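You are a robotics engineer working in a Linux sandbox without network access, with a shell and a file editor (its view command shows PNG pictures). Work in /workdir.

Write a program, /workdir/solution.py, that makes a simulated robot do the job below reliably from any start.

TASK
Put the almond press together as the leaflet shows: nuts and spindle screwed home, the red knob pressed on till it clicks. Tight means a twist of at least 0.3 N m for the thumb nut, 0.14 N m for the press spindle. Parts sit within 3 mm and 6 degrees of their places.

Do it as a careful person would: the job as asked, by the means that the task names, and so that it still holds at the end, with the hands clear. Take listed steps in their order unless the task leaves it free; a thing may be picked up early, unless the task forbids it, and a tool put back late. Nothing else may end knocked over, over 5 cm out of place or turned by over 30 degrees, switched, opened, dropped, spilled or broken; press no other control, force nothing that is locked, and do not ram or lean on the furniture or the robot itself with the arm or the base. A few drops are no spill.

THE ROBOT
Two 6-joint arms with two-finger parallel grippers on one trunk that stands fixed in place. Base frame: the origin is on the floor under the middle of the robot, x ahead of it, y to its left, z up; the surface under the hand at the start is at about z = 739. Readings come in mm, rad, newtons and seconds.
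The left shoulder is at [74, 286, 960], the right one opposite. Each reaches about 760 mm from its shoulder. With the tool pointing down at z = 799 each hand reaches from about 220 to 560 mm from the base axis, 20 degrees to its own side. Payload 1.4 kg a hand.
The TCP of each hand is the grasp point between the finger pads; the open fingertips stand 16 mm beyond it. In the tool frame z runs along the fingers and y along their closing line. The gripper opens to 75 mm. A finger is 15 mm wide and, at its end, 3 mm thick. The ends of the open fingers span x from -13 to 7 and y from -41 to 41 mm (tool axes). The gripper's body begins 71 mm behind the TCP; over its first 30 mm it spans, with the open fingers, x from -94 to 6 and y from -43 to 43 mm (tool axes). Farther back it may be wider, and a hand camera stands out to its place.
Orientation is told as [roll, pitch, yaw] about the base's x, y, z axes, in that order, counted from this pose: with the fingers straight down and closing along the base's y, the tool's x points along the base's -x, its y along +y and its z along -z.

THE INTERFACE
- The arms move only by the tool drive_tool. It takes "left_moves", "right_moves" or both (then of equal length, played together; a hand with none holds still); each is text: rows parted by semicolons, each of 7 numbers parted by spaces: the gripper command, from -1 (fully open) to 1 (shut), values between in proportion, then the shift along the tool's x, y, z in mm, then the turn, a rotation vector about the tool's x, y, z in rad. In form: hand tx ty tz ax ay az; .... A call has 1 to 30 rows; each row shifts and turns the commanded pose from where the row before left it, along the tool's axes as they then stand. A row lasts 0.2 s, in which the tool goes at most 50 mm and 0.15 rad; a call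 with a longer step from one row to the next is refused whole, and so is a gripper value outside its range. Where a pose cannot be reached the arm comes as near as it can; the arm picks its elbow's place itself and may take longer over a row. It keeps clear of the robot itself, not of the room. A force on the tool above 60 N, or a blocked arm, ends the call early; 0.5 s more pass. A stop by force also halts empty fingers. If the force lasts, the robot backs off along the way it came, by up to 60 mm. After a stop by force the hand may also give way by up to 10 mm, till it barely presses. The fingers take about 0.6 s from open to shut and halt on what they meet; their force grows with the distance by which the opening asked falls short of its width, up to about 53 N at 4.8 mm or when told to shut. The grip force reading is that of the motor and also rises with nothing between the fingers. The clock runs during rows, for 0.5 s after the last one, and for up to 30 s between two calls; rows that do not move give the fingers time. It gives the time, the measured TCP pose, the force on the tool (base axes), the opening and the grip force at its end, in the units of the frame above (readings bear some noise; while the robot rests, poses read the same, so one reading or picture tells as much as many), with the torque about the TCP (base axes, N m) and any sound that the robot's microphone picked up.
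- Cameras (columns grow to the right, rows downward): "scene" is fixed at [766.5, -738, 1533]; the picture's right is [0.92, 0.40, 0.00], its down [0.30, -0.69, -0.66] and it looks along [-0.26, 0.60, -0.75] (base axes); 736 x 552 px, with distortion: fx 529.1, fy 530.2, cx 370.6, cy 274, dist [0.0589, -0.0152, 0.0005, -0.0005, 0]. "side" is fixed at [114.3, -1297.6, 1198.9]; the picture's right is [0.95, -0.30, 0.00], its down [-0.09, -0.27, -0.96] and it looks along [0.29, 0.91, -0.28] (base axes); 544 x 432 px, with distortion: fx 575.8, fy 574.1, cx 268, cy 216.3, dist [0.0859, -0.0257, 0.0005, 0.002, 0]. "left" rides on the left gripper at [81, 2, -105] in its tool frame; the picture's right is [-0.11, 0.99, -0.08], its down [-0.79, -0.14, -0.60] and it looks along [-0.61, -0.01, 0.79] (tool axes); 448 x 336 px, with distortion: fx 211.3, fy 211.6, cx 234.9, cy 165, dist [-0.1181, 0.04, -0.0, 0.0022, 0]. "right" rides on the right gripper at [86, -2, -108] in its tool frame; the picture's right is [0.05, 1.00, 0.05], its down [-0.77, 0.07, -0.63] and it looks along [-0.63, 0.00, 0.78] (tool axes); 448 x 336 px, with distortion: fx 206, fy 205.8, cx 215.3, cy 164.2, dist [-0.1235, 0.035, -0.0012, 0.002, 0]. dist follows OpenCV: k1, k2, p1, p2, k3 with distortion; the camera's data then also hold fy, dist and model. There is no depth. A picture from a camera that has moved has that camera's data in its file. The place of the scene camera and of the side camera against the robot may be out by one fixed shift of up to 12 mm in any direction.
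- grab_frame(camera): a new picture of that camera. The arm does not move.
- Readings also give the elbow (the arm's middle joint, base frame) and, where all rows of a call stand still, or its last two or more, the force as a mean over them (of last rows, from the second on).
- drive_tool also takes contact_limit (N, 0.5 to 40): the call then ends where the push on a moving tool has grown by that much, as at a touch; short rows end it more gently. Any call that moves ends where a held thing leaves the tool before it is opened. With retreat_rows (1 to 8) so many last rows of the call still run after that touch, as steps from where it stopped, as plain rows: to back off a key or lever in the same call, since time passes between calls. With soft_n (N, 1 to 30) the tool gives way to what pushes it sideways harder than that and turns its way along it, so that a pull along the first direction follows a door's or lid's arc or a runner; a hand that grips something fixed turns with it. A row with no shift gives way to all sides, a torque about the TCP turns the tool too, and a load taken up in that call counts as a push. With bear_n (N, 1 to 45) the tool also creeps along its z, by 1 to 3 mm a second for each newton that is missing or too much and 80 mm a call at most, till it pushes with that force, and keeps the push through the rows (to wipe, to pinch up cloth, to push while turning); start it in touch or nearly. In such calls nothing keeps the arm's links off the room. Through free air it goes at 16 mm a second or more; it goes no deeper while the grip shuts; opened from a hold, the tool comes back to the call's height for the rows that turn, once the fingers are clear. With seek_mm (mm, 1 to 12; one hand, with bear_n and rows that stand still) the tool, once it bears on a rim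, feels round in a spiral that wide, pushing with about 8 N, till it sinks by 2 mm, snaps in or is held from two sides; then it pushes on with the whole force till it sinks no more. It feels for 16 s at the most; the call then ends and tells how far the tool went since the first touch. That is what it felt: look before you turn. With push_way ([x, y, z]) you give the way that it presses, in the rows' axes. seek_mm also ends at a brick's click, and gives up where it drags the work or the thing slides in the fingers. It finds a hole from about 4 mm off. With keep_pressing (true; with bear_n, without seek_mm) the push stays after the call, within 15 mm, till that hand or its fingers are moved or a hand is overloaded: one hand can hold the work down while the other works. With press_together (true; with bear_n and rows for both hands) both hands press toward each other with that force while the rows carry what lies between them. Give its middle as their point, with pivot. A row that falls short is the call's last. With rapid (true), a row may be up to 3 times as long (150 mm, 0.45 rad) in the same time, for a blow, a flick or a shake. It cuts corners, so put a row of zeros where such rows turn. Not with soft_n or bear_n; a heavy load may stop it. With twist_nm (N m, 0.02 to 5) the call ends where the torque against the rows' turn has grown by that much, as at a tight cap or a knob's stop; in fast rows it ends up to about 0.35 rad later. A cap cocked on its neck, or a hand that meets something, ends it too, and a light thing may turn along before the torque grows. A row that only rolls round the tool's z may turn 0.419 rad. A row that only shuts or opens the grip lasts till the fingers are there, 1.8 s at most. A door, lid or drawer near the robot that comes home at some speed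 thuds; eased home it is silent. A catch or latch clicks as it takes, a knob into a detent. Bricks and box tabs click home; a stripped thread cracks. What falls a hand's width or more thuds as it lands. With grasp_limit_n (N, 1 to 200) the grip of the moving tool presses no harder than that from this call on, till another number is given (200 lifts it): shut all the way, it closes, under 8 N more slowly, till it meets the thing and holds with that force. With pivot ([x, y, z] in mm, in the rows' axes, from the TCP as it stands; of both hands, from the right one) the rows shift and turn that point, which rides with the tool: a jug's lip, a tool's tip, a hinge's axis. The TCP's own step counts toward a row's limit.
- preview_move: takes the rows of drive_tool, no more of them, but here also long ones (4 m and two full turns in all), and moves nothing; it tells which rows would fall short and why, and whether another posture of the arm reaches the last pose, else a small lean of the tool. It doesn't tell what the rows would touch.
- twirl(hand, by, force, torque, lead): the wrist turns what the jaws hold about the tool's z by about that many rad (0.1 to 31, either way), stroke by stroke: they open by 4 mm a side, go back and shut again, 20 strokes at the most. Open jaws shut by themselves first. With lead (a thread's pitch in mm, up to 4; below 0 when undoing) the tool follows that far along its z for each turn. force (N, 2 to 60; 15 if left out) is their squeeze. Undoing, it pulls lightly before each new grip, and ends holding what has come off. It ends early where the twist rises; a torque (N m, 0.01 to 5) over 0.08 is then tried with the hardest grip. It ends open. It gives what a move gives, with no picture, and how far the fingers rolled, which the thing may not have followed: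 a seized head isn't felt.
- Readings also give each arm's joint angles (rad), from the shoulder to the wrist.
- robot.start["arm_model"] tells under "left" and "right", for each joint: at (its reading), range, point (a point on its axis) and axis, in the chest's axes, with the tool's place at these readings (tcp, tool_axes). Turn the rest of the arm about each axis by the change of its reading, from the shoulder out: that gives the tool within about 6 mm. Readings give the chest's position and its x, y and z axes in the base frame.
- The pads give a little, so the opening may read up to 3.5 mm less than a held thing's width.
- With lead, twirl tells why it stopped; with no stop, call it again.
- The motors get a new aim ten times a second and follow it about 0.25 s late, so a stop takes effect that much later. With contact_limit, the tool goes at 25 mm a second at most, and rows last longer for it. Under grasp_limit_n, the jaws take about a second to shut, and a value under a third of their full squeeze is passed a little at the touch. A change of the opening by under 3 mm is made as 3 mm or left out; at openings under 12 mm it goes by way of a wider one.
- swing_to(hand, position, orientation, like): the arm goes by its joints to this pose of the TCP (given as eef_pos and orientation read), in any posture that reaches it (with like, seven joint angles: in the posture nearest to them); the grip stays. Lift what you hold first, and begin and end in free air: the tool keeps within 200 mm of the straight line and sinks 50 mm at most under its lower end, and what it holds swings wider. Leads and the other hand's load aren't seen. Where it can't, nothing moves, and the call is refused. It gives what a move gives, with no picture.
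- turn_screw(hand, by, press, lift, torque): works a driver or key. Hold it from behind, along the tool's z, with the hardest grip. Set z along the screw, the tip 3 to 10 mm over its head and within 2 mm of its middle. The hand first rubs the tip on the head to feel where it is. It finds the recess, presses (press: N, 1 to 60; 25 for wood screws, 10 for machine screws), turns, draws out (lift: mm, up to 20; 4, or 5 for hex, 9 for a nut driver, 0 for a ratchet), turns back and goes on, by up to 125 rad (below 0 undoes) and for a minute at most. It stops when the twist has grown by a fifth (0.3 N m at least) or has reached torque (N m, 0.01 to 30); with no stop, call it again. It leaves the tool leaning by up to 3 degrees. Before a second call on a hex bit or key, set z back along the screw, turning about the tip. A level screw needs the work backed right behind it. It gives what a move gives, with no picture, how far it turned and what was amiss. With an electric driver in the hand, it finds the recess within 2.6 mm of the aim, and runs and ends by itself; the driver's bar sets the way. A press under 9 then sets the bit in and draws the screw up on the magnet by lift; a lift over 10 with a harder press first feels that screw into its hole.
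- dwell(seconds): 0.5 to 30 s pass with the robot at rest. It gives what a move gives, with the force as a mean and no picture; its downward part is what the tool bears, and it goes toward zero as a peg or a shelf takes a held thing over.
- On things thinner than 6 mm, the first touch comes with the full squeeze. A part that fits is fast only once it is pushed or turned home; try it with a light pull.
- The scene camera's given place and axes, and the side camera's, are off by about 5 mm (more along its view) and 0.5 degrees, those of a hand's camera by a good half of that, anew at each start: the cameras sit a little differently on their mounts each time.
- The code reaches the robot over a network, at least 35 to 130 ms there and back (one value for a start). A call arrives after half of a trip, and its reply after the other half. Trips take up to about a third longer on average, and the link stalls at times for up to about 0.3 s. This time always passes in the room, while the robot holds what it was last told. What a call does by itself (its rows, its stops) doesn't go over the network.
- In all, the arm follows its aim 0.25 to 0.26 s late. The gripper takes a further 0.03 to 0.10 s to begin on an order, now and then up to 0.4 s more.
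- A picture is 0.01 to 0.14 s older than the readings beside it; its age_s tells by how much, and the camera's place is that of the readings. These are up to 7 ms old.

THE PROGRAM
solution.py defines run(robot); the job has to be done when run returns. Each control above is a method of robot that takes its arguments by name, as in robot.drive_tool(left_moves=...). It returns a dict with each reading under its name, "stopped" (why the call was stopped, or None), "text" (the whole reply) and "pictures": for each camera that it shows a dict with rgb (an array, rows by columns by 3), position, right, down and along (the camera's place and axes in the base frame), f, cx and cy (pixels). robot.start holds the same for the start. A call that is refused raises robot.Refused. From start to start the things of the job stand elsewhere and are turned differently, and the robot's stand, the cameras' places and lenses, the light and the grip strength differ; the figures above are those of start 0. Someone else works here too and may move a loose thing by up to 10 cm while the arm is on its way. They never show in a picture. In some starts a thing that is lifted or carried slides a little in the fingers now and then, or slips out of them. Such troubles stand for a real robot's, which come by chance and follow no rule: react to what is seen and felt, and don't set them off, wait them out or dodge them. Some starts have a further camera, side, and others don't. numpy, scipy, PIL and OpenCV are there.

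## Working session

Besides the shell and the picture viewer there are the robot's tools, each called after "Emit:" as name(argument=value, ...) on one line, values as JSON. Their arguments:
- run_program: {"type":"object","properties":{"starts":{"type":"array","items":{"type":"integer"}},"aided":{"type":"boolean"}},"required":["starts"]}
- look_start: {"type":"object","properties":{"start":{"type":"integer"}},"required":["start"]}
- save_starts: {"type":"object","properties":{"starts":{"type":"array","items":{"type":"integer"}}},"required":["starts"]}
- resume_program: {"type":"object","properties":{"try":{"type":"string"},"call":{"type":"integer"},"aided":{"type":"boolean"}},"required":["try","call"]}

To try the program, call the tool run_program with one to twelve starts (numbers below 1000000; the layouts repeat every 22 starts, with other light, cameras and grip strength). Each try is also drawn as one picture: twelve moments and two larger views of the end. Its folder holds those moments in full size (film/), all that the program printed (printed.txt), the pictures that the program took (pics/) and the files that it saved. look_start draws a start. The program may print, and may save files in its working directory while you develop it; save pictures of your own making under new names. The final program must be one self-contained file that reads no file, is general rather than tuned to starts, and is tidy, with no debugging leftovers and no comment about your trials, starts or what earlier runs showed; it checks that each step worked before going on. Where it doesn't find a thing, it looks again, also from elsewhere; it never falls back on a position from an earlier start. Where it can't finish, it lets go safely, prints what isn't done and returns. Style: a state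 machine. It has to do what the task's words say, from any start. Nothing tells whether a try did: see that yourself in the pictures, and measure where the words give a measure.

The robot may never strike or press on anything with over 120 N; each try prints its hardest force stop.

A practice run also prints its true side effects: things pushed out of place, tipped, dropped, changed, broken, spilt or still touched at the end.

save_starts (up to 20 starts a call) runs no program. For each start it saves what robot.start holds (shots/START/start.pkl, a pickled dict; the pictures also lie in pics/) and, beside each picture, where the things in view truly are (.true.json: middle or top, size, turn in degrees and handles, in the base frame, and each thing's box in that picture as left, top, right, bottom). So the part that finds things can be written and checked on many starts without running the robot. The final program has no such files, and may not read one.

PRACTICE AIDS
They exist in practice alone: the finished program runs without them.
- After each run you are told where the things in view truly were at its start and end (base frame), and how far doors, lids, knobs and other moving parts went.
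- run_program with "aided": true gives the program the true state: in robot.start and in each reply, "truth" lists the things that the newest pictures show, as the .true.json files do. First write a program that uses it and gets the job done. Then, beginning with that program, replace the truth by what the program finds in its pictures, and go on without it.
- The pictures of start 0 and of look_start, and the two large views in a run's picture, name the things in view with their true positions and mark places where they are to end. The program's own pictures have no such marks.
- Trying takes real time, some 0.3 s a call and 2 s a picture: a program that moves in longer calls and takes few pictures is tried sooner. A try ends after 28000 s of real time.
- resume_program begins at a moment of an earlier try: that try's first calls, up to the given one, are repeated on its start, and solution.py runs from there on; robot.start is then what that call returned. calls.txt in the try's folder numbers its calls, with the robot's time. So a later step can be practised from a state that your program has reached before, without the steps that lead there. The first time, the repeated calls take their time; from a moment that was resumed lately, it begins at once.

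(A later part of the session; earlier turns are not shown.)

```bash
cd /workdir && cat src/00_head.py src/10_solids.py src/15_shapes.py
```

```text
"""Puts the almond press together as its leaflet shows."""

import functools
import itertools
import math

import cv2
import numpy as np
from scipy import ndimage
from scipy.spatial import ConvexHull
from scipy.spatial.transform import Rotation

PI = math.pi
UP = np.array([0.0, 0.0, 1.0])


# ---------------------------------------------------------------- poses

def turn(axis, angle):
    """Rotations about x, y or z (0, 1, 2) by one angle or by an array of them."""
    i, j = (axis + 1) % 3, (axis + 2) % 3
    R = np.zeros(np.shape(angle) + (3, 3))
    R[..., axis, axis] = 1
    R[..., i, i] = R[..., j, j] = np.cos(angle)
    R[..., j, i] = np.sin(angle)
    R[..., i, j] = -R[..., j, i]
    return R


rx, ry, rz = (functools.partial(turn, axis) for axis in range(3))


def rot(vector):
    return cv2.Rodrigues(np.array(vector, float))[0]


def rotvec(R):
    return Rotation.from_matrix(R).as_rotvec()


def swing(a, b):
    """The least rotation that turns the unit vector a into b."""
    axis = np.cross(a, b)
    return rot(unit(axis) * math.atan2(norm(axis), a @ b))


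def pose(R=np.eye(3), p=(0, 0, 0)):
    T = np.zeros(np.broadcast_shapes(R.shape[:-2], np.shape(p)[:-1]) + (4, 4))
    T[..., :3, :3], T[..., :3, 3], T[..., 3, 3] = R, p, 1
    return T


def shift(x=0.0, y=0.0, z=0.0):
    return pose(p=(x, y, z))


def inv(T):
    return pose(T[:3, :3].T, -T[:3, :3].T @ T[:3, 3])


def apply(T, points):
    origin = T[:3, 3] if T.ndim == 2 else T[..., None, :3, 3]
    return np.asarray(points, float) @ T[..., :3, :3].swapaxes(-1, -2) + origin


def nudge(T, twist):
    """T shifted by twist[:3] and turned about its own origin by twist[3:], in outer axes."""
    return pose(rot(twist[3:]) @ T[:3, :3], T[:3, 3] + twist[:3])


def gap(A, B):
    """The twist that nudges A onto B."""
    return np.concatenate([B[:3, 3] - A[:3, 3], rotvec(B[:3, :3] @ A[:3, :3].T)])


def norm(v):
    return np.linalg.norm(v, axis=-1)


def unit(v):
    return v / (norm(v)[..., None] + 1e-12)


def wrap(angle, period=2 * PI):
    return (angle + period / 2) % period - period / 2


def bearing(v):
    return math.atan2(v[1], v[0])


def heading(angle):
    return np.array([math.cos(angle), math.sin(angle), 0.0])


def lean(T):
    """Angle between a pose's z axis and the vertical."""
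    return math.acos(np.clip(T[2, 2], -1, 1))
# ---------------------------------------------------------------- solids

TABLE, WOOD, BRASS, STEEL, GREEN, RED, BLACK, CREAM, MESH, FINGER = range(10)


def line_samples(a, b, step):
    n = max(1, int(norm(b - a) / step))
    return a + np.outer((np.arange(n) + 0.5) / n, b - a), np.tile(unit(b - a), (n, 1))


class Round:
    """A cylinder or pipe along z. `rims` names the end circles that show as edges."""

    def __init__(self, stuff, r, z0, z1, bore=0.0, at=(0, 0), rims="low high"):
        self.stuff, self.r, self.z0, self.z1, self.bore = stuff, r, z0, z1, bore
        self.at = np.array([*at, 0.0])
        self.rims = [(r, z) for end, z in (("low", z0), ("high", z1)) if end in rims]
        if bore and "high" in rims:
            self.rims.append((bore, z1))
        self.middle = self.at + UP * (z0 + z1) / 2
        self.extent = math.hypot(r, (z1 - z0) / 2)

    def edges(self, eye, step):
        for r, z in self.rims:
            a = np.linspace(0, 2 * PI, max(6, int(2 * PI * r / step)), endpoint=False)
            c, s = np.cos(a), np.sin(a)
            yield np.stack([r * c, r * s, z + 0 * a], 1) + self.at, np.stack([-s, c, 0 * a], 1)
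        toward = (eye - self.at)[:2]
        if norm(toward) > self.r and self.z1 - self.z0 > 4:
            for side in (-1, 1):
                a = bearing(toward) + side * math.acos(self.r / norm(toward))
                foot = self.at + self.r * heading(a)
                yield line_samples(foot + UP * self.z0, foot + UP * self.z1, step)

    def cast(self, eye, rays, shrink):
        """Where each ray enters (inf if it misses), and through which face."""
        o = eye - self.at
        a = rays[:, 0] ** 2 + rays[:, 1] ** 2 + 1e-12
        nearest = -(rays[:, :2] @ o[:2]) / a
        miss = o[:2] @ o[:2] - a * nearest ** 2
        half = np.sqrt(np.maximum((self.r - shrink) ** 2 - miss, 0) / a)
        thin = min(shrink, (self.z1 - self.z0) / 2)
        ta, tb = ((z - o[2]) / (rays[:, 2] + 1e-12) for z in (self.z0 + thin, self.z1 - thin))
        flat = np.minimum(ta, tb)
        enter = np.maximum(flat, nearest - half)
        leave = np.minimum(np.maximum(ta, tb), nearest + half)
        if self.bore:
            half = np.sqrt(np.maximum((self.bore + shrink) ** 2 - miss, 0) / a)
            enter = np.where(abs(enter - nearest) < half, nearest + half, enter)
        return np.where((enter < leave) & (enter > 0), enter, np.inf), (enter > flat).astype(int)

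    def distance(self, points):
        r = norm(points[:, :2] - self.at[:2])
        across = np.maximum(r - self.r, self.bore - r) if self.bore else r - self.r
        along = np.maximum(self.z0 - points[:, 2], points[:, 2] - self.z1)
        inside = np.minimum(np.maximum(across, along), 0)
        return inside + np.hypot(np.maximum(across, 0), np.maximum(along, 0))


class Hull:
    """A convex solid. `lines` (pairs of corners) are the edges that show in pictures."""

    def __init__(self, stuff, corners, lines=()):
        self.stuff, self.corners, self.lines = stuff, np.array(corners, float), lines
        self.planes = np.unique(ConvexHull(self.corners).equations.round(6), axis=0)
        self.middle = self.corners.mean(0)
        self.extent = norm(self.corners - self.middle).max()

    def edges(self, eye, step):
        for a, b in self.lines:
            yield line_samples(self.corners[a], self.corners[b], step)

    def cast(self, eye, rays, shrink):
        rate = rays @ self.planes[:, :3].T + 1e-12
        t = -(self.planes[:, :3] @ eye + self.planes[:, 3] + shrink) / rate
        inward = np.where(rate < 0, t, -np.inf)
        enter, leave = inward.max(1), np.where(rate > 0, t, np.inf).min(1)
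        return np.where((enter < leave) & (enter > 0), enter, np.inf), inward.argmax(1)

    def distance(self, points):
        return (points @ self.planes[:, :3].T + self.planes[:, 3]).max(1)


def box(stuff, xs, ys, zs, shown=True):
    lines = [(i, i | bit) for i in range(8) for bit in (1, 2, 4) if not i & bit]
    return Hull(stuff, list(itertools.product(xs, ys, zs)), lines if shown else ())


def hole(r, z, at=(0, 0)):
    return Round(BLACK, r, z - 0.2, z + 0.05, at=at, rims="high")


class Body:
    """Solids at a pose and a scale."""

    def __init__(self, solids, T, scale=1.0):
        self.solids, self.T, self.scale = solids, T, scale
        self.middle = apply(T, solids[0].middle * scale)
        self.extent = scale * max(math.dist(s.middle, solids[0].middle) + s.extent for s in solids)

    def local(self, points):
        return (points - self.T[:3, 3]) @ self.T[:3, :3] / self.scale

    def edges(self, eye, step):
        """Points and tangents along the edges as seen from eye, and the number of each one's curve."""
        curves = [c for s in self.solids for c in s.edges(self.local(eye), step)]
        points, tangents = (np.vstack(part) for part in zip(*curves))
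        number = np.repeat(np.arange(len(curves)), [len(c[0]) for c in curves])
        return apply(self.T, points * self.scale), tangents @ self.T[:3, :3].T, number

    def distance(self, points):
        local = self.local(points)
        return self.scale * np.min([s.distance(local) for s in self.solids], axis=0)


def cast(bodies, eye, rays, shrink=0.0):
    """Range, stuff and face number of what each unit ray meets first."""
    best = np.full(len(rays), 1e6)
    stuff, face = np.full(len(rays), TABLE), np.zeros(len(rays), int)
    for body in bodies:
        to = body.middle - eye
        if not len(rays) or to @ to - max((rays @ to).max(), 0) ** 2 > (body.extent - shrink) ** 2:
            continue
        o, d = body.local(eye), rays @ body.T[:3, :3]
        for solid in body.solids:
            to = solid.middle - o
            near = np.flatnonzero(to @ to - (d @ to) ** 2 < (solid.extent - shrink) ** 2)
            if len(near):
                t, entered = solid.cast(o, d[near], shrink)
                first = t * body.scale < best[near]
                hit = near[first]
                best[hit], stuff[hit], face[hit] = t[first] * body.scale, solid.stuff, entered[first]
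    return best, stuff, face
# ---------------------------------------------------------------- the kit, at its nominal size

# In the base's axes x runs from rod to rod and the cup's shelf lies toward -y.
AXIS_Y, ROD_X, RING_Y = 33.6, 75.0, -60.4
SHELF_Z, BLOCK_Z, ROD_Z = 19.5, 70.5, 199.0

SHAPES = {
    "base": [box(WOOD, (-95, 95), (-95, 95), (0, SHELF_Z)), box(WOOD, (-95, 95), (-26.3, 95), (SHELF_Z, BLOCK_Z)),
             Round(BRASS, 30.5, SHELF_Z + 0.5, SHELF_Z + 2.5, 25.5, (0, RING_Y), "high"),
             *[Round(STEEL, 3.8, BLOCK_Z, ROD_Z, at=(s * ROD_X, AXIS_Y)) for s in (-1, 1)],
             *[Round(BRASS, 3.8, BLOCK_Z, 78, at=(s * x, y)) for s in (-1, 1) for x, y in ((13.3, -18.9), (38.2, 72.2))]],
    "cup": [Round(CREAM, 23.3, 0, 33.5, 21, rims="low"), Round(CREAM, 25.5, 33.5, 35.8, 21.5, rims="high"),
            Round(CREAM, 22, 0, 3, rims="")],
    "strainer": [Round(GREEN, 27.3, 14, 24.3, 24), Round(STEEL, 24, 14, 15, rims=""), Round(STEEL, 15, 0, 14, rims="")],
    "pan": [Round(GREEN, 48.5, 0, 22, 45.5), Round(GREEN, 46, 0, 3, rims=""), box(GREEN, (-8, 8), (-87.6, -46), (0.3, 11))],
    "sieve": [Round(STEEL, 38.2, 0, 3.2), Round(STEEL, 4.5, 3.2, 19.8)],
    "basket": [Round(MESH, 36.5, 0, 55, 35, rims="low"), Round(MESH, 38, 55, 57, 35, rims="high")],
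    "ram": [Round(WOOD, 34.1, 0, 9.5), Round(WOOD, 11.4, 9.5, 64)],
    "cap": [Round(BLACK, 15.6, 0, 12.5)],
    "tube": [Round(STEEL, 9.5, 0, 100), hole(4.5, 100)],
    "yoke": [box(GREEN, (-93.9, 93.9), (-15.3, 15.3), (0, 12.5)), Round(BRASS, 12.6, 12.5, 19.5), hole(6, 19.5),
             hole(4.7, 12.5, (-ROD_X, 0)), hole(4.7, 12.5, (ROD_X, 0))],
    "nut": [Round(BRASS, 14, 6, 15.5), Round(BRASS, 8.5, 0, 6, rims="low"), hole(3.5, 15.5)],
    "spindle": [Round(STEEL, 5, 0, 28, rims="low"), Round(STEEL, 6, 28, 55.5, rims=""), Round(STEEL, 13.1, 55.5, 69.5),
                Round(STEEL, 4.5, 69.5, 79.5, rims="high")],
    "knob": [Round(RED, 27.3, 0, 14.5)],
    "holder": [box(WOOD, (-91, 91), (-24.1, 24.1), (0, 27.8)), hole(6, 27.8, (62.7, 0))],
    "leaflet": [Hull(CREAM, [(x, y, z) for x in (-200, 200) for y, z in ((0, 0), (185, 268), (190, 265), (5, 0))],
                     [(0, 4), (0, 1), (4, 5), (1, 5)]),
                Hull(CREAM, [(x, y, z) for x in (-190, 190) for y, z in ((5, 0), (190, 0), (190, 3))])],
}


def finger(s):
    tip = [(8.9, 0, 14.7), (8.9, s * 1.0, 14.7), (-6.5, 0, 14.7), (-6.5, s * 1.0, 14.7)]
    knee = [(8.9, 0, -14.6), (8.9, s * 6.4, -14.6), (-26.2, 0, -14.6), (-26.2, s * 4, -14.6)]
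    root = [(8.9, s * 23.5, -56), (-44.7, 0, -42), *itertools.product((8.9, -60), (0, s * 24), (-70,))]
    return [Hull(FINGER, tip + knee, [(0, 2), (1, 5), (2, 6)]), Hull(FINGER, knee + root, [(1, 4), (2, 5)]),
            box(FINGER, (-96, -50), (0, s * 22), (-68, -54), False)]


FINGERS = {s: finger(s) for s in (-1, 1)}
PALM = [box(FINGER, (-94, 7), (-48, 48), (-100, -61), False), Round(FINGER, 30, -200, -100, at=(-44, 0))]
STALK = [box(FINGER, (-15, 105), (-12, 12), (-128, -104), False)]
```

```bash
cd /workdir && cat src/20_picture.py src/30_belief.py src/35_kinematics.py
```

```text
# ---------------------------------------------------------------- pictures

# Log colours are compared as lightness, redness and yellowness; hue counts more than shade.
OPPONENT = np.array([[0.33, 0.34, 0.33], [2.0, -2.0, 0.0], [1.0, 1.0, -2.0]], np.float32)
# Roughly how each stuff differs from a plain table top, in those terms.
TONES = np.array([
    [0.0, 0.0, 0.0], [-0.15, 0.3, 0.55], [0.05, 0.2, 1.2], [0.0, -0.1, -0.25], [-0.6, -0.85, -0.1],
    [-0.5, 1.6, 0.7], [-0.9, -0.07, -0.2], [0.0, -0.03, -0.1], [-0.3, -0.05, -0.1], [-0.7, -0.08, -0.3]])


class Picture:
    """One camera picture with its lens."""

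    def __init__(self, camera, data):
        self.camera = camera
        self.rgb = cv2.GaussianBlur(np.asarray(data["rgb"], np.float32), (0, 0), 0.6) + 12
        self.size = np.array(self.rgb.shape[1::-1])
        self.focus = np.array([data["f"], data.get("fy", data["f"])])
        self.centre = np.array([data["cx"], data["cy"]])
        self.lens = np.array(data.get("dist", np.zeros(5)), float)
        axes = np.array([data["right"], data["down"], data["along"]], float).T
        self.told = pose(Rotation.from_matrix(axes).as_matrix(), data["position"])
        self.slope_cache = {}

    def project(self, points):
        """Pixels of points given in the camera's axes."""
        x, y = np.clip(points[..., :2] / np.maximum(points[..., 2:], 1.0), -3, 3).T
        k1, k2, p1, p2, k3 = self.lens
        r2 = x * x + y * y
        radial = 1 + r2 * (k1 + r2 * (k2 + r2 * k3))
        radial = np.where((r2 < 3) & (points[..., 2].T > 1), radial, 1e3)
        u = x * radial + 2 * p1 * x * y + p2 * (r2 + 2 * x * x)
        v = y * radial + 2 * p2 * x * y + p1 * (r2 + 2 * y * y)
        return np.array([u, v]).T * self.focus + self.centre

    def rays(self, pixels):
        flat = (np.asarray(pixels, float).reshape(-1, 1, 2) - self.centre) / self.focus
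        xy = cv2.undistortPoints(flat, np.eye(3), self.lens).reshape(-1, 2)
        return unit(np.column_stack([xy, np.ones(len(xy))]))

    def within(self, pixels, border=0):
        return ((pixels >= border) & (pixels <= self.size - 1 - border)).all(-1)

    def sample(self, pixels):
        return cv2.remap(self.rgb, pixels.astype(np.float32), None, cv2.INTER_LINEAR,
                         borderMode=cv2.BORDER_REPLICATE)

    def slopes(self, blur):
        """Per pixel, the colour step of an edge across the columns and across the rows."""
        if blur not in self.slope_cache:
            tone = cv2.GaussianBlur(np.log(self.rgb) @ OPPONENT.T, (0, 0), blur)
            gain = math.hypot(blur, 1.2) * 2.5 / 8
            self.slope_cache[blur] = np.concatenate(
                [cv2.Sobel(tone, -1, *way, scale=gain) for way in ((1, 0), (0, 1))], axis=2)
        return self.slope_cache[blur]


class Outline:
    """The edge points of a body that show from a camera pose, and the colour step due at each."""

    def __init__(self, picture, camera, body, screens, spacing=3.0):
        self.picture = picture
        eye = camera[:3, 3]
        self.pixel = norm(body.T[:3, 3] - eye) / picture.focus[0]
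        points, tangents, curve = body.edges(eye, spacing * self.pixel)
        rays, ranges = unit(points - eye), norm(points - eye)
        across = np.cross(rays, tangents)
        facing = np.flatnonzero((norm(across) > 0.25) & (cast([body], eye, rays, 0.3)[0] > ranges - 1.0))
        keep = facing[picture.within(picture.project(apply(inv(camera), points[facing])), 3)]
        keep = keep[cast(screens, eye, rays[keep], 0.3)[0] > ranges[keep] - 1.0]
        self.shown = len(keep) / max(len(facing), 1)
        bodies = [body, *screens]
        aside = unit(across[keep]) / picture.focus[0]
        probes = unit(np.vstack([rays[keep] + k * aside for k in (-1.3, 1.3, -3.5, 3.5)]))
        depth, stuff, face = (a.reshape(4, -1) for a in cast(bodies, eye, probes))
        differs = stuff[0] != stuff[1]
        jumps = abs(depth[0] - depth[1]) > 12 * self.pixel
        real = differs | jumps | (face[0] != face[1])
        if body.solids[0].stuff != FINGER:
            real &= ~((stuff == FINGER) & (depth < ranges[keep])).any(0)
        keep = keep[real]
        self.keep, self.step = keep, spacing * self.pixel
        self.points = body.local(points[keep])
        self.tangents = tangents[keep] @ body.T[:3, :3]
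        self.curve = curve[keep]
        self.stuff = stuff[:2, real]
        self.border = differs[real]
        due = TONES[self.stuff[1]] - TONES[self.stuff[0]]
        self.signed = norm(due) > 0.55
        self.due = np.where(self.signed[:, None], unit(due), [1.0, 0.0, 0.0])
        self.place(camera, body)

    def __len__(self):
        return len(self.points)

    def place(self, camera, body):
        """Projects the points anew. `flow` is how their pixels move as they shift in the room."""
        self.world = apply(body.T, self.points * body.scale)
        seen = apply(inv(camera), self.world)
        self.pixels = self.picture.project(seen)
        self.flow = np.stack([(self.picture.project(seen + 0.05 * axis) - self.pixels) / 0.05
                              for axis in camera[:3, :3]], axis=2)
        along = unit(np.einsum("nij,nj->ni", self.flow, self.tangents @ body.T[:3, :3].T))
        self.normals = along[:, ::-1] * [-1, 1]

    def motion(self, about):
        """Pixel motion (n, 2, 6) for a twist of the body about a point."""
        return np.concatenate([self.flow, np.cross((self.world - about)[:, None], self.flow)], axis=2)

    def score(self, pixels, blur, pick):
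        """For trial pixels (trials, n, 2) of the picked points: how much each lies on a fitting edge."""
        slopes = self.picture.slopes(blur)
        u, v = np.clip(np.rint(pixels).astype(int), 0, self.picture.size - 1).transpose(2, 0, 1)
        weights = (self.normals[pick, :, None] * self.due[pick, None, :]).reshape(-1, 6).astype(np.float32)
        step = np.einsum("tnc,nc->tn", slopes[v, u], weights)
        step = np.where(self.signed[pick], step, abs(step))
        return step / (abs(step) + 0.5)

    def merit(self, moved):
        """How well the border runs along edges once its pixels are moved, give or take a pixel."""
        jolts = np.array(list(itertools.product((-1, 0, 1), repeat=2)))[:, None]
        u, v = np.clip(np.rint(self.pixels + moved + jolts).astype(int), 0, self.picture.size - 1).transpose(2, 0, 1)
        slopes = self.picture.slopes(1.0)[v, u].reshape(9, -1, 2, 3)
        across, along = (np.einsum("tnic,ni->tnc", slopes, way) for way in (self.normals, self.normals[:, ::-1] * [1, -1]))
        step = np.where(self.signed, (across * self.due).sum(-1), norm(across))
        return ((step - norm(along)) / (norm(across) + norm(along) + 0.1))[:, self.border].mean(1).max()

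    def match(self, reach):
        """Per point: how far along its normal the picture's edge lies, and how clear it is (0 to 1)."""
        offsets = np.arange(-reach - 1, reach + 1.01, 0.5)
        line = self.pixels[:, None] + offsets[:, None] * self.normals[:, None]
        along = (self.normals[:, ::-1] * [1, -1])[:, None]
        colours = sum(self.picture.sample(line + k * along) for k in (-1.1, 0, 1.1)) / 3
        level = colours[:, abs(offsets) < 2.6].mean(1, keepdims=True)
        steps = 3 * ((colours[:, 2:] - colours[:, :-2]) / level) @ OPPONENT.T
        strength = np.where(self.signed[:, None], np.einsum("nkc,nc->nk", steps, self.due), norm(steps))
        before, here, after = strength[:, :-2], strength[:, 1:-1], strength[:, 2:]
        offsets = offsets[2:-2]
        merit = np.where((here >= before) & (here > after), here, 0) * np.exp(-(offsets / reach) ** 2)
        at = (np.arange(len(merit)), merit.argmax(1))
        bend = np.minimum(before[at] - 2 * here[at] + after[at], -1e-6)
        offset = offsets[at[1]] + np.clip(0.25 * (before[at] - after[at]) / bend, -0.25, 0.25)
        clear = np.where(merit[at] > 0, np.clip((here[at] - 0.08) / 0.3, 0, 1), 0)
        return offset, clear


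def best_draw(outlines, motions, rng):
    """Searches errors of unit spread for those that lay the outlines best on the picture's edges.

    motions[i] (n, 2, d) is the pixel motion of outlines[i] for each of the d errors.
    """
    picks = []
    for outline in outlines:
        border = np.flatnonzero(outline.border)
        picks.append(rng.permutation(border)[:int(8 + 3 * math.sqrt(len(border)))])
    stacked = np.vstack([np.vstack(motion[pick]) for motion, pick in zip(motions, picks)])
    sway, ways = np.linalg.eigh(2 * stacked.T @ stacked / len(stacked))
    sway, ways = np.sqrt(sway[sway > 1.5]), ways[:, sway > 1.5]
    if not len(sway):
        return np.zeros(len(ways))
    motions = [np.vstack(motion[pick] @ ways).T for motion, pick in zip(motions, picks)]
    trials = 1.2 * rng.standard_normal((int(np.clip(20 * np.prod(1 + sway / 2), 100, 4000)), len(sway)))
    for blur in (4.0, 4.0, 2.0, 2.0, 1.0, 1.0)[0 if sway.max() > 5 else 3:]:
        merit = sum(o.score(o.pixels[pick] + (trials @ motion).reshape(len(trials), -1, 2), blur, pick).sum(1)
                    for o, motion, pick in zip(outlines, motions, picks)) / (len(stacked) / 2)
        best = trials[np.argsort(0.002 * (trials ** 2).sum(1) - merit)[:15]]
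        jitter = rng.standard_normal((60 * min(len(sway), 5), len(sway))) * np.minimum(0.5 * blur / sway, 0.5)
        trials = np.vstack([best, np.repeat(best, len(jitter) // 15, axis=0) + jitter])
    return ways @ best[0]
# ---------------------------------------------------------------- what is known, and how well

class Belief:
    """A Kalman filter. Each member has a `value` and owns a `span` of the errors."""

    def __init__(self):
        self.members = []
        self.spread = np.zeros((0, 0))

    def __len__(self):
        return len(self.spread)

    def correct(self, errors):
        for member in self.members:
            member.correct(errors[member.span])

    def save(self):
        return [member.value for member in self.members], self.spread.copy()

    def restore(self, saved):
        for member, value in zip(self.members, saved[0]):
            member.value = value
        self.spread = saved[1].copy()

    def modes(self, link):
        """Independent errors of unit spread, as columns, that account for all that `link` measures."""
        values, axes = np.linalg.eigh(self.spread)
        root = axes * np.sqrt(np.maximum(values, 0))
        _, sizes, ways = np.linalg.svd(link @ root, full_matrices=False)
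        return root @ ways[sizes > 1e-6].T


class Estimate:
    """Some numbers in the filter."""

    def __init__(self, belief, value, sigmas):
        self.belief, self.value = belief, value
        self.span = slice(len(belief), len(belief) + len(sigmas))
        belief.members.append(self)
        belief.spread = np.pad(belief.spread, (0, len(sigmas)))
        self.loosen(sigmas)

    def correct(self, error):
        self.value = self.value + error

    def loosen(self, sigmas, keep=1.0):
        """Keeps a share of the old error and adds a new one."""
        spread, keep = self.belief.spread, np.broadcast_to(keep, len(sigmas))
        spread[self.span] *= keep[:, None]
        spread[:, self.span] *= keep
        spread[self.span, self.span] += np.diag(np.square(sigmas))

    def link(self, columns):
        """Columns for this estimate's errors, set among zeros for all the others."""
        whole = np.zeros((len(columns), len(self.belief)))
        whole[:, self.span] = columns
        return whole


def turn_twists(points, axes):
    """Twists about the origin, as columns, of unit turns about lines."""
    return np.vstack([np.cross(points, axes).T, axes.T])


def pose_twists(axes, point):
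    return np.hstack([np.vstack([axes, 0 * axes]), turn_twists(point, axes.T)])


class Frame(Estimate):
    """A pose in a parent frame."""

    def __init__(self, belief, parent, local, sigmas):
        super().__init__(belief, local, sigmas)
        self.parent = parent

    @property
    def T(self):
        return self.parent.T @ self.value if self.parent else self.value

    def correct(self, error):
        self.value = nudge(self.value, error)

    def twists(self):
        if not self.parent:
            return self.link(pose_twists(np.eye(3), self.T[:3, 3]))
        return self.parent.twists() + self.link(pose_twists(self.parent.T[:3, :3], self.T[:3, 3]))

    def put(self, parent, T, sigmas):
        """Starts afresh at the pose T in the room, riding on `parent` from now on."""
        self.parent, self.value = parent, inv(parent.T) @ T
        self.loosen(sigmas, keep=0.0)
# ---------------------------------------------------------------- kinematics

SHOULDER = {"left": np.array([60.0, 300.0, 960.0]), "right": np.array([60.0, -300.0, 960.0])}
JOINT_LOW = np.array([-1.75, -1.1, 0.36, -1.5, -1.5, -2.0])
JOINT_HIGH = np.array([1.75, 1.95, 2.9, 1.49, 1.5, 2.0])
UPPER_ARM, FOREARM, WRIST, HAND = 264.0, np.array([-60.0, 0.0, 245.0]), 73.95, np.array([44.0, 0.0, 166.3])
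FINGERS_DOWN = np.diag([-1.0, 1.0, -1.0])


def forward(side, q):
    """For joint angles (..., 6): the tool's pose, a point on each joint's axis, and those axes."""
    q0, q1, q2, q3, q4, q5 = np.moveaxis(q, -1, 0)
    turret = rz(q0)
    shoulder = SHOULDER[side] + 20 * turret[..., 0]
    elbow = shoulder + UPPER_ARM * (turret @ ry(q1))[..., 2]
    wrist = elbow + turret @ ry(q1 + q2) @ FOREARM
    pitched = turret @ ry(q1 + q2 + q3)
    knuckle = wrist + WRIST * pitched[..., 2]
    R = pitched @ rx(q4) @ rz(q5)
    points = np.stack([SHOULDER[side] + 0 * elbow, shoulder, elbow, wrist, knuckle, knuckle], -2)
    axes = np.stack([turret[..., 2], *[turret[..., 1]] * 3, pitched[..., 0], R[..., 2]], -2)
    return pose(R, knuckle + R @ HAND), points, axes


def inverse(side, T):
    """Joint angles for tool poses (..., 4, 4); nan where the arm is too short."""
    x, y, z = np.moveaxis(T[..., :3, 3] - T[..., :3, :3] @ HAND - SHOULDER[side], -1, 0)
    q0 = np.arctan2(y, x)
    R = rz(-q0) @ T[..., :3, :3]
    q4 = -np.arcsin(np.clip(R[..., 1, 2], -1, 1))
    pitch = np.arctan2(R[..., 0, 2], R[..., 2, 2]) % (2 * PI)
    rolled = rx(-q4) @ ry(-pitch) @ R
    out, up = np.hypot(x, y) - 20 - WRIST * np.sin(pitch), z - WRIST * np.cos(pitch)
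    a, b = UPPER_ARM, norm(FOREARM)
    cosine = (out ** 2 + up ** 2 - a * a - b * b) / (2 * a * b)
    bend = np.arccos(np.where(abs(cosine) <= 1, cosine, np.nan))
    q1 = np.arctan2(out, up) - np.arctan2(b * np.sin(bend), a + b * cosine)
    q2 = bend - math.atan2(FOREARM[0], FOREARM[2])
    return np.stack([q0, q1, q2, pitch - q1 - q2, q4, np.arctan2(rolled[..., 1, 0], rolled[..., 0, 0])], -1)


def jacobian(side, q):
    """The TCP's twist for a unit turn of each joint, as columns."""
    T, points, axes = forward(side, q)
    return turn_twists(points - T[:3, 3], axes)


def own_weight(side, q):
    """Roughly the torques (N m) that the arm's own weight puts on its joints."""
    T, points, axes = forward(side, q)
    lumps = ((points[..., 2, :], 1.2, 2), (points[..., 3, :], 1.0, 3), (points[..., 4, :] + 50 * T[..., :3, 2], 1.0, 5))
    return sum(9.8e-3 * mass * np.cross(at[..., None, :] - points, axes)[..., 2] * (np.arange(6) < joints)
               for at, mass, joints in lumps)


def hand_axes(toward, tilt=0.0, roll=0.0):
    """Tool axes with the fingers leaning by `tilt` from straight down toward a bearing."""
    return rz(toward) @ ry(-tilt) @ FINGERS_DOWN @ rz(roll)
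```

```bash
cd /workdir && cat src/40_arm.py src/50_world.py
```

```text
# ---------------------------------------------------------------- the arms

class Trouble(Exception):
    """A step did not go as planned."""


WIDE_OPEN = 75.0
ROW_TIME = 0.2
STIFFNESS = np.array([80.0, 80.0, 80.0, 10.0, 10.0, 10.0])  # N m per rad
FRICTION = np.array([7, 6, 4, 20, 18, 16]) * 1e-3  # rad by which a moving joint trails its aim
FRICTION_PER_NM = np.array([0, 2.7, 2.7, 12, 12, 0]) * 1e-3

# How an arm truly stands against its readings: rows of six numbers, with their spreads.
MOUNT, OFFSET, FLEX, PLAY, SLACK = range(5)
ARM_ERRORS = np.array([[0, 0, -3, 0, -0.014, 0], [0] * 6, [0, 0, 0, 0.012, 0.012, 0],
                       [0.003, 0, 0, 0.001, 0.003, 0.002], [0] * 6])
ARM_SIGMAS = np.array([[10, 3, 4, 0.004, 0.006, 0], [0.01, 0.01, 0.01, 0.04, 0.03, 0.04],
                       [0, 0.001, 0.001, 0.008, 0.008, 0], [0.001, 0, 0, 0.001, 0.001, 0.001],
                       [0.002, 0.002, 0.003, 0.004, 0.003, 0.003]])

# Balls (x, y, z, radius) that cover a finger, y counted outward from its pad, and the rest of the hand.
FINGER_BALLS = np.array([
    (5.5, 1.5, 13.5, 2), (-5, 1.5, 13.5, 2), (0, 1.5, 13.5, 2), (5.5, 2, 5, 2.5), (-2, 2, 5, 2.5), (-10, 2, 5, 2.5),
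    (5, 3, -5, 3), (-5, 3, -5, 3), (-16, 3, -5, 3), (4, 4, -15, 4), (-9, 4, -15, 4), (-22, 4, -15, 4),
    (2, 6, -27, 6), (-14, 6, -27, 6), (-29, 6, -27, 6), (-1, 9, -40, 9), (-19, 9, -40, 9), (-36, 9, -40, 9),
    (-3, 12, -56, 13), (-26, 12, -56, 13), (-48, 12, -56, 13), (-68, 12, -58, 13), (-87, 12, -61, 13)], float)
HAND_BALLS = np.array([
    *[(x, y, -82, 20) for x in (-11, -44, -77) for y in (-30, 0, 30)],
    *[(-44, 0, z, 34) for z in (-115, -145, -175)], *[(x, 0, -116, 10) for x in (5, 25, 45, 65)]], float)


def eased(count):
    """Shares of a way, one for each row, that set out and arrive gently."""
    return (1 - np.cos(PI * np.arange(1, count + 1) / count)) / 2


def senses_along(start, path):
    """Which way each joint has to be pulled: before it sets out, and then at each point of the path."""
    senses = np.zeros((len(path) + 1, 6))
    for row, goal in zip(senses[1:], path):
        moves = abs(goal - start) > 7e-4
        row[:] = np.sign(goal - start) * moves
        start = np.where(moves, goal, start)
    for rows in (senses[::-1], senses):
        for before, row in zip(rows, rows[1:]):
            row[:] = np.where(row == 0, before, row)
    return senses


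class Arm(Estimate):
    """One arm. Its methods speak of true poses and joint angles, and allow for the joints' friction."""

    def __init__(self, world, side, reply):
        super().__init__(world.belief, ARM_ERRORS, ARM_SIGMAS.ravel())
        self.world, self.side = world, side
        self.motor = self.angles_in(reply)
        self.lash = np.zeros(6)
        self.extra_lag = np.zeros((2, 6))
        self.aim = None
        self.asked, self.opening = WIDE_OPEN, reply[f"{side}_opening"]
        self.held = None
        self.load = 0.0
        self.bracket = inv(forward(side, self.motor)[0]) @ Picture(side, reply["pictures"][side]).told
        self.camera = Frame(world.belief, self, self.bracket, [3, 3, 3, 0.005, 0.005, 0.005])

    # ---- where it is

    def angles_in(self, reply):
        q = np.array(reply[f"{self.side}_joint angles"], float)[[0, 1, 3, 4, 5, 6]] - [0, 0, 0, 0, PI / 2, 0]
        if self.side == "left":
            q[[0, 4, 5]] *= -1
        axes = Rotation.from_euler("xyz", reply[f"{self.side}_orientation"]).as_matrix() @ FINGERS_DOWN
        weights = np.repeat([0.007, 1.3], 3)
        J = weights[:, None] * jacobian(self.side, q)
        miss = weights * gap(forward(self.side, q)[0], pose(axes, reply[f"{self.side}_eef_pos"]))
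        return q + np.linalg.solve(J.T @ J + np.eye(6), J.T @ miss)

    def read(self, reply):
        motor = self.angles_in(reply)
        moved, self.motor = motor - self.motor, motor
        self.lash = np.clip(self.lash + moved / 0.003, -1, 1)
        keep = np.ones((5, 6))
        keep[SLACK] = math.exp(-norm(moved) / 0.5)
        self.value = self.value * keep
        self.loosen((ARM_SIGMAS * np.sqrt(1 - keep ** 2)).ravel(), keep.ravel())
        self.opening = reply[f"{self.side}_opening"]

    def correct(self, error):
        self.value = self.value + error.reshape(5, 6)

    def bias(self, q):
        return self.value[OFFSET] + self.value[FLEX] * own_weight(self.side, q) + self.value[SLACK]

    @property
    def q(self):
        return self.motor + self.bias(self.motor) - self.value[PLAY] * self.lash

    @property
    def mount(self):
        return nudge(pose(p=SHOULDER[self.side]), self.value[MOUNT]) @ pose(p=-SHOULDER[self.side])

    @property
    def T(self):
        return self.tool_at(self.q)

    def tool_at(self, q):
        return self.mount @ forward(self.side, q)[0]

    def solve(self, T):
        """Joint angles for tool poses; nan where they are out of reach."""
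        q = inverse(self.side, inv(self.mount) @ T)
        motor = q - self.value[OFFSET]
        return np.where(((motor > JOINT_LOW) & (motor < JOINT_HIGH)).all(-1, keepdims=True), q, np.nan)

    def twists(self):
        _, points, axes = forward(self.side, self.q)
        joints = turn_twists(apply(self.mount, points), axes)
        return self.link(np.hstack([pose_twists(np.eye(3), SHOULDER[self.side]), joints,
                                    joints * own_weight(self.side, self.motor), -joints * self.lash, joints]))

    def bodies(self):
        """The two fingers, then the rest of the arm."""
        T, points, axes = forward(self.side, self.q)
        T, (_, shoulder, elbow, wrist, knuckle, _) = self.mount @ T, apply(self.mount, points)
        crook = elbow + 58 * np.cross(unit(wrist - elbow), axes[2])
        limbs = ((knuckle, knuckle - 88 * axes[4], 32), (wrist - 35 * axes[3], wrist + 35 * axes[3], 34),
                 (crook, wrist, 30), (elbow - 45 * axes[2], elbow + 45 * axes[2], 45), (shoulder, elbow, 34))
        return [*(Body(FINGERS[s], T @ shift(y=s * self.opening / 2)) for s in (-1, 1)), Body(PALM, T), Body(STALK, T),
                *(limb(*ends) for ends in limbs)]

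    def balls(self, q, opening):
        """Middles (n, m, 3) and radii (m) of balls that cover the arm at joint angles (n, 6)."""
        T, points, axes = forward(self.side, q)
        fingers = [(FINGER_BALLS + [0, opening / 2, 0, 0]) * [1, s, 1, 1] for s in (-1, 1)]
        hand = np.vstack([*fingers, HAND_BALLS, [*apply(self.camera.value, [0, 0, -12]), 19]])
        _, shoulder, elbow, wrist, knuckle, _ = points.swapaxes(0, 1)
        crook = elbow + 58 * np.cross(unit(wrist - elbow), axes[:, 2])
        limbs = [knuckle - 58 * axes[:, 4], *np.linspace(wrist, crook, 7), *np.linspace(elbow, shoulder, 7)[:4]]
        middles = np.concatenate([apply(T, hand[:, :3]), np.stack(limbs, 1)], 1)
        return apply(self.mount, middles), np.concatenate([hand[:, 3], np.full(len(limbs), 44.0)])

    # ---- moving it

    def give(self, q, wrench):
        """How far the aims have to lead for the TCP to exert a force (N) and a torque (N m)."""
        return jacobian(self.side, q).T @ (np.repeat([1e-3, 1.0], 3) * wrench) / STIFFNESS

    def lead(self, q, sense):
        """How far the aims have to lead for the joints to move in these senses."""
        band = FRICTION + FRICTION_PER_NM * abs(own_weight(self.side, q))
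        learnt = (self.extra_lag[0] * (1 - sense) + self.extra_lag[1] * (1 + sense)) / 2
        return sense * band + learnt + self.give(q, np.array([0, 0, self.load, 0, 0, 0]))

    def take_over(self):
        """Sets the aim, which rows only shift, to where the arm stands."""
        T = forward(self.side, np.clip(self.motor, JOINT_LOW, JOINT_HIGH))[0]
        self.aim = inverse(self.side, T)
        orientation = Rotation.from_matrix(T[:3, :3] @ FINGERS_DOWN).as_euler("xyz")
        self.world.call("swing_to", hand=self.side, position=T[:3, 3].tolist(), orientation=orientation.tolist())

    def rows(self, aims):
        """Each row's text and the aim at its end."""
        last, before = self.aim, forward(self.side, self.aim)[0]
        for aim in aims:
            whole = gap(before, forward(self.side, aim)[0])
            for q in np.linspace(last, aim, 2 + int(max(norm(whole[:3]) / 45, norm(whole[3:]) / 0.135)))[1:]:
                after = forward(self.side, q)[0]
                numbers = [1 - 2 * self.asked / WIDE_OPEN, *gap(np.eye(4), inv(before) @ after)]
                yield " ".join(f"{number:.6f}" for number in numbers), q
                before = after
            last = aim

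    def send(self, aims, **options):
        rows = list(self.rows(aims))
        for first in range(0, len(rows), 30):
            texts, ends = zip(*rows[first:first + 30])
            reply = self.world.call("drive_tool", **{f"{self.side}_moves": "; ".join(texts)}, **options)
            self.aim = ends[-1]
            if reply["stopped"]:
                self.take_over()
                raise Trouble(f"the {self.side} arm stopped: {reply['stopped']}")

    def follow(self, path, settle=2, wrench=None, touching=False):
        """Moves through joint angles, one a row, and builds up `wrench` along the way."""
        play = self.value[PLAY]
        links = np.vstack([self.motor - play * self.lash, path - self.bias(path - self.value[OFFSET])])
        senses = senses_along(links[0], links[1:])
        motors = links + play * np.where(senses == 0, self.lash, senses)
        aims = [motor + self.lead(motor, sense) for motor, sense in zip(motors, senses)]
        if wrench is not None:
            aims = [aim + share * self.give(aim, wrench) for aim, share in zip(aims, np.linspace(0, 1, len(aims)))]
        before = self.motor
        self.send(aims + aims[-1:] * settle)
        turned = np.where(senses[-1] > 0, links[-1] - links.min(0), links.max(0) - links[-1]) > 0.008
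        self.lash = np.where(turned & (senses[0] != senses[-1]), senses[-1], self.lash)
        if wrench is None and not touching:
            self.learn(motors[-1] - self.motor, senses[-1], turned | ((self.motor - before) * senses[-1] > 0.0015))

    def learn(self, short, sense, moved):
        """Notes by how much the joints fell short; one that has not budged needs a little more yet."""
        if abs(short).max() > 0.07:
            self.take_over()
            raise Trouble(f"the {self.side} arm is held back")
        change = np.where(moved, 0.7 * short, sense * 0.0025)
        self.extra_lag = np.clip(self.extra_lag + change * [sense < 0, sense > 0], -0.03, 0.03)

    def line(self, T, speed):
        """Joint angles along the straight way to T, at about `speed` mm/s."""
        start = self.T
        way = gap(start, T)
        count = max(2, math.ceil(max(norm(way[:3]), 200 * norm(way[3:])) / (speed * ROW_TIME)))
        return self.through([nudge(start, share * way) for share in eased(count)])

    def through(self, poses):
        path = self.solve(np.array(poses))
        if np.isnan(path[-1]).any():
            raise Trouble(f"the {self.side} arm does not reach there")
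        return path[~np.isnan(path[:, 0])]

    def move(self, T, speed=60.0, within=None):
        """Goes straight to T, and mends what is left till the TCP is `within` so many mm."""
        self.follow(self.line(T, speed), settle=3 if within else 1)
        for _ in range(4 if within else 0):
            left = gap(self.T, T)
            if norm(left[:3]) < within and norm(left[3:]) < 0.012 * within:
                break
            self.follow(self.line(T, 15.0), settle=3)

    def set_jaws(self, opening, squeeze=200.0):
        self.asked = float(np.clip(opening, 0, WIDE_OPEN))
        self.send([self.aim] * 4, grasp_limit_n=squeeze)

    def relax(self):
        """Takes all push off the joints."""
        self.send([self.motor + self.lead(self.motor, np.zeros(6))] * 2)


def limb(a, b, radius):
    along = unit(b - a)
    return Body([Round(FINGER, radius, 0, norm(b - a))], pose(swing(UP, along), a))
# ---------------------------------------------------------------- the room as the cameras show it

def flat(across, turn=0.0, height=0.05, tip=0.0):
    """Sigmas of a pose that is mostly free in the level plane."""
    return np.array([across, across, height, tip, tip, turn])


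STAND = Body([box(FINGER, (-140, 172), (-445, 445), (815, 863), False), Round(FINGER, 35, 860, 1600, at=(-40, 0)),
              *(Round(FINGER, 45, 860, 990, at=at[:2]) for at in SHOULDER.values())], np.eye(4))


class Thing(Frame):
    """A thing of the kit. It rides on the table, on the press's base or on a hand."""

    def __init__(self, world, kind):
        super().__init__(world.belief, world.table, np.eye(4), np.zeros(6))
        self.kind, self.scale = kind, world.scale
        self.found = False

    @property
    def at(self):
        return self.T[:3, 3]

    def body(self, T=None):
        return Body(SHAPES[self.kind], self.T if T is None else T, self.scale.value[0])

    def point(self, x=0.0, y=0.0, z=0.0):
        """The thing's pose, shifted by nominal lengths along its own axes."""
        return self.T @ pose(p=self.scale.value * [x, y, z])


class Finger:
    """Lets a finger be measured like a thing, which tells how its hand's camera sits."""

    def __init__(self, arm, s):
        self.arm, self.s, self.twists, self.scale = arm, s, arm.twists, None

    def body(self):
        return Body(FINGERS[self.s], self.arm.T @ shift(y=self.s * self.arm.opening / 2))


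class Sighting:
    """One thing in one picture."""

    def __init__(self, thing, picture, camera, screens):
        self.thing, self.picture = thing, picture
        body = thing.body()
        others = [b for b in screens if b.solids is not body.solids or norm(b.T[:3, 3] - body.T[:3, 3]) > 1e-6]
        self.outline = Outline(picture, camera, body, others)

    def link(self, camera_twists):
        """How the thing's twist against the camera, and its size, follow from the filter's errors."""
        twists = self.thing.twists() - camera_twists
        return np.vstack([twists, self.thing.scale.link([[1.0]]) if self.thing.scale else 0 * twists[:1]])

    def motion(self, camera):
        """Pixel motion (n, 2, 7) for that twist and size."""
        body, outline = self.thing.body(), self.outline
        outline.place(camera, body)
        growth = outline.flow @ (outline.world - body.T[:3, 3])[:, :, None]
        return np.concatenate([outline.motion(np.zeros(3)), growth], axis=2)

    def evidence(self, camera, reach):
        """Normal equations for them. Each edge as a whole may seem a little off, and so may the thing."""
        outline, motion = self.outline, self.motion(camera)
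        offset, clear = outline.match(reach)
        weight = 4 * clear * np.where(outline.border, 1, 0.3) / (1 + (offset / (0.4 * reach)) ** 2)
        curves = outline.curve[:, None] == np.unique(outline.curve)
        doubts = np.hstack([curves * math.hypot(0.35, 0.3 / outline.pixel), 0.15 * outline.normals])
        rows = np.column_stack([np.einsum("ni,nid->nd", outline.normals, motion), offset, doubts])
        H = rows.T @ (rows * weight[:, None])
        H = H[:8, :8] - H[:8, 8:] @ np.linalg.solve(H[8:, 8:] + np.eye(len(H) - 8), H[8:, :8])
        return H[:7, :7], H[:7, 7]

    def quality(self, camera, within=1.2):
        """The share of the outline that lies on an edge of the picture."""
        self.outline.place(camera, self.thing.body())
        offset, clear = self.outline.match(within + 0.8)
        return float(np.mean(((abs(offset) < within) & (clear > 0.25))[self.outline.border]))


class World:
    """The robot, its cameras and the things, kept up to date from readings and pictures."""

    def __init__(self, robot):
        self.robot, start = robot, robot.start
        self.rng = np.random.default_rng(1)
        self.belief = Belief()
        self.scale = Estimate(self.belief, np.ones(1), [0.025])
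        self.table = Frame(self.belief, None, shift(z=739), flat(0, height=8))
        self.arms = {side: Arm(self, side, start) for side in SHOULDER}
        self.fixed = [name for name in ("scene", "side") if name in start["pictures"]]
        self.cameras = {side: arm.camera for side, arm in self.arms.items()}
        for name in self.fixed:
            told = Picture(name, start["pictures"][name]).told
            self.cameras[name] = Frame(self.belief, None, told, [7, 7, 7, 0.007, 0.007, 0.007])
        self.things = [Thing(self, kind) for kind in [*SHAPES, "tube", "nut"]]
        self.reply, self.heard = start, ""

    def call(self, control, **arguments):
        try:
            reply = getattr(self.robot, control)(**arguments)
        except self.robot.Refused as refusal:
            raise Trouble(f"{control} was refused: {refusal}") from refusal
        if control != "grab_frame":
            self.heard += reply["text"]
            self.read(reply)
        return reply

    def read(self, reply):
        self.reply = reply
        for arm in self.arms.values():
            arm.read(reply)

    def picture(self, camera):
        return Picture(camera, self.call("grab_frame", camera=camera)["pictures"][camera])

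    def all(self, kind):
        return [thing for thing in self.things if thing.kind == kind]

    def the(self, kind):
        return self.all(kind)[0]

    def known(self):
        return [thing for thing in self.things if thing.found]

    def other(self, arm):
        return next(other for other in self.arms.values() if other is not arm)

    @property
    def size(self):
        return self.scale.value[0]

    @property
    def level(self):
        return self.table.T[2, 3]

    def robot_bodies(self):
        return [STAND, *(body for arm in self.arms.values() for body in arm.bodies())]

    def sightings(self, picture, things):
        camera = self.cameras[picture.camera].T
        screens = [thing.body() for thing in self.known()] + self.robot_bodies()
        sightings = [Sighting(thing, picture, camera, screens) for thing in things]
        return [sighting for sighting in sightings if sighting.outline.border.sum() >= 6]

    def fit(self, picture, things, least=0.4):
        """Lays the things' outlines on the picture and learns from those that fit at `least` so well.

        Returns the quality of the fit for each thing that ought to show.
        """
        belief, camera = self.belief, self.cameras[picture.camera]
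        sightings = self.sightings(picture, things)
        if not sightings:
            return {}
        saved, twists = belief.save(), camera.twists()
        links = [s.link(twists) for s in sightings]
        modes = belief.modes(np.vstack(links))
        motions = [s.motion(camera.T) @ (link @ modes) for s, link in zip(sightings, links)]
        drawn = best_draw([s.outline for s in sightings], motions, self.rng)
        belief.correct(modes @ drawn)
        qualities = {}
        for reaches, within in (((4, 3), 1.8), ((2, 1.5, 1.5), 1.2)):
            sightings, twists = self.sightings(picture, [s.thing for s in sightings]), camera.twists()
            links = [s.link(twists) @ modes for s in sightings]
            for reach in reaches:
                H, g, eye = np.eye(len(drawn)), -drawn, camera.T
                for sighting, link in zip(sightings, links):
                    matrix, vector = sighting.evidence(eye, reach)
                    H, g = H + link.T @ matrix @ link, g + link.T @ vector
                step = np.linalg.solve(H, g)
                drawn = drawn + step
                belief.correct(modes @ step)
            qualities.update({s.thing: s.quality(camera.T, within) for s in sightings})
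            sightings = [s for s in sightings if qualities[s.thing] >= least]
            if not sightings:
                belief.restore(saved)
                return qualities
        belief.spread -= modes @ (np.eye(len(H)) - np.linalg.inv(H)) @ modes.T
        return qualities

    def anchor(self, picture, but=()):
        """Settles where the picture was taken from, by the things that are nearest in it."""
        camera = self.cameras[picture.camera].T
        things = [thing for thing in self.known() if thing not in but
                  and picture.within(picture.project(apply(inv(camera), thing.at)), -100)]
        things.sort(key=lambda thing: (thing.kind != "base") * norm(thing.at - camera[:3, 3]))
        return self.fit(picture, things[:16 if picture.camera in self.fixed else 9], least=0.45)

    def track(self, picture, thing, doubts):
        """Measures a thing that may have shifted, trying ever wider doubts. None if it is hidden."""
        start = self.belief.save()
        best, outcome = None, start
        for sigmas in doubts:
            self.belief.restore(start)
            thing.loosen(sigmas)
            quality = self.fit(picture, [thing]).get(thing)
            if quality is not None and (best is None or quality > best + 0.1):
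                best, outcome = quality, self.belief.save() if quality >= 0.4 else start
            if best is None or best > 0.85:
                break
        self.belief.restore(outcome)
        return best
```

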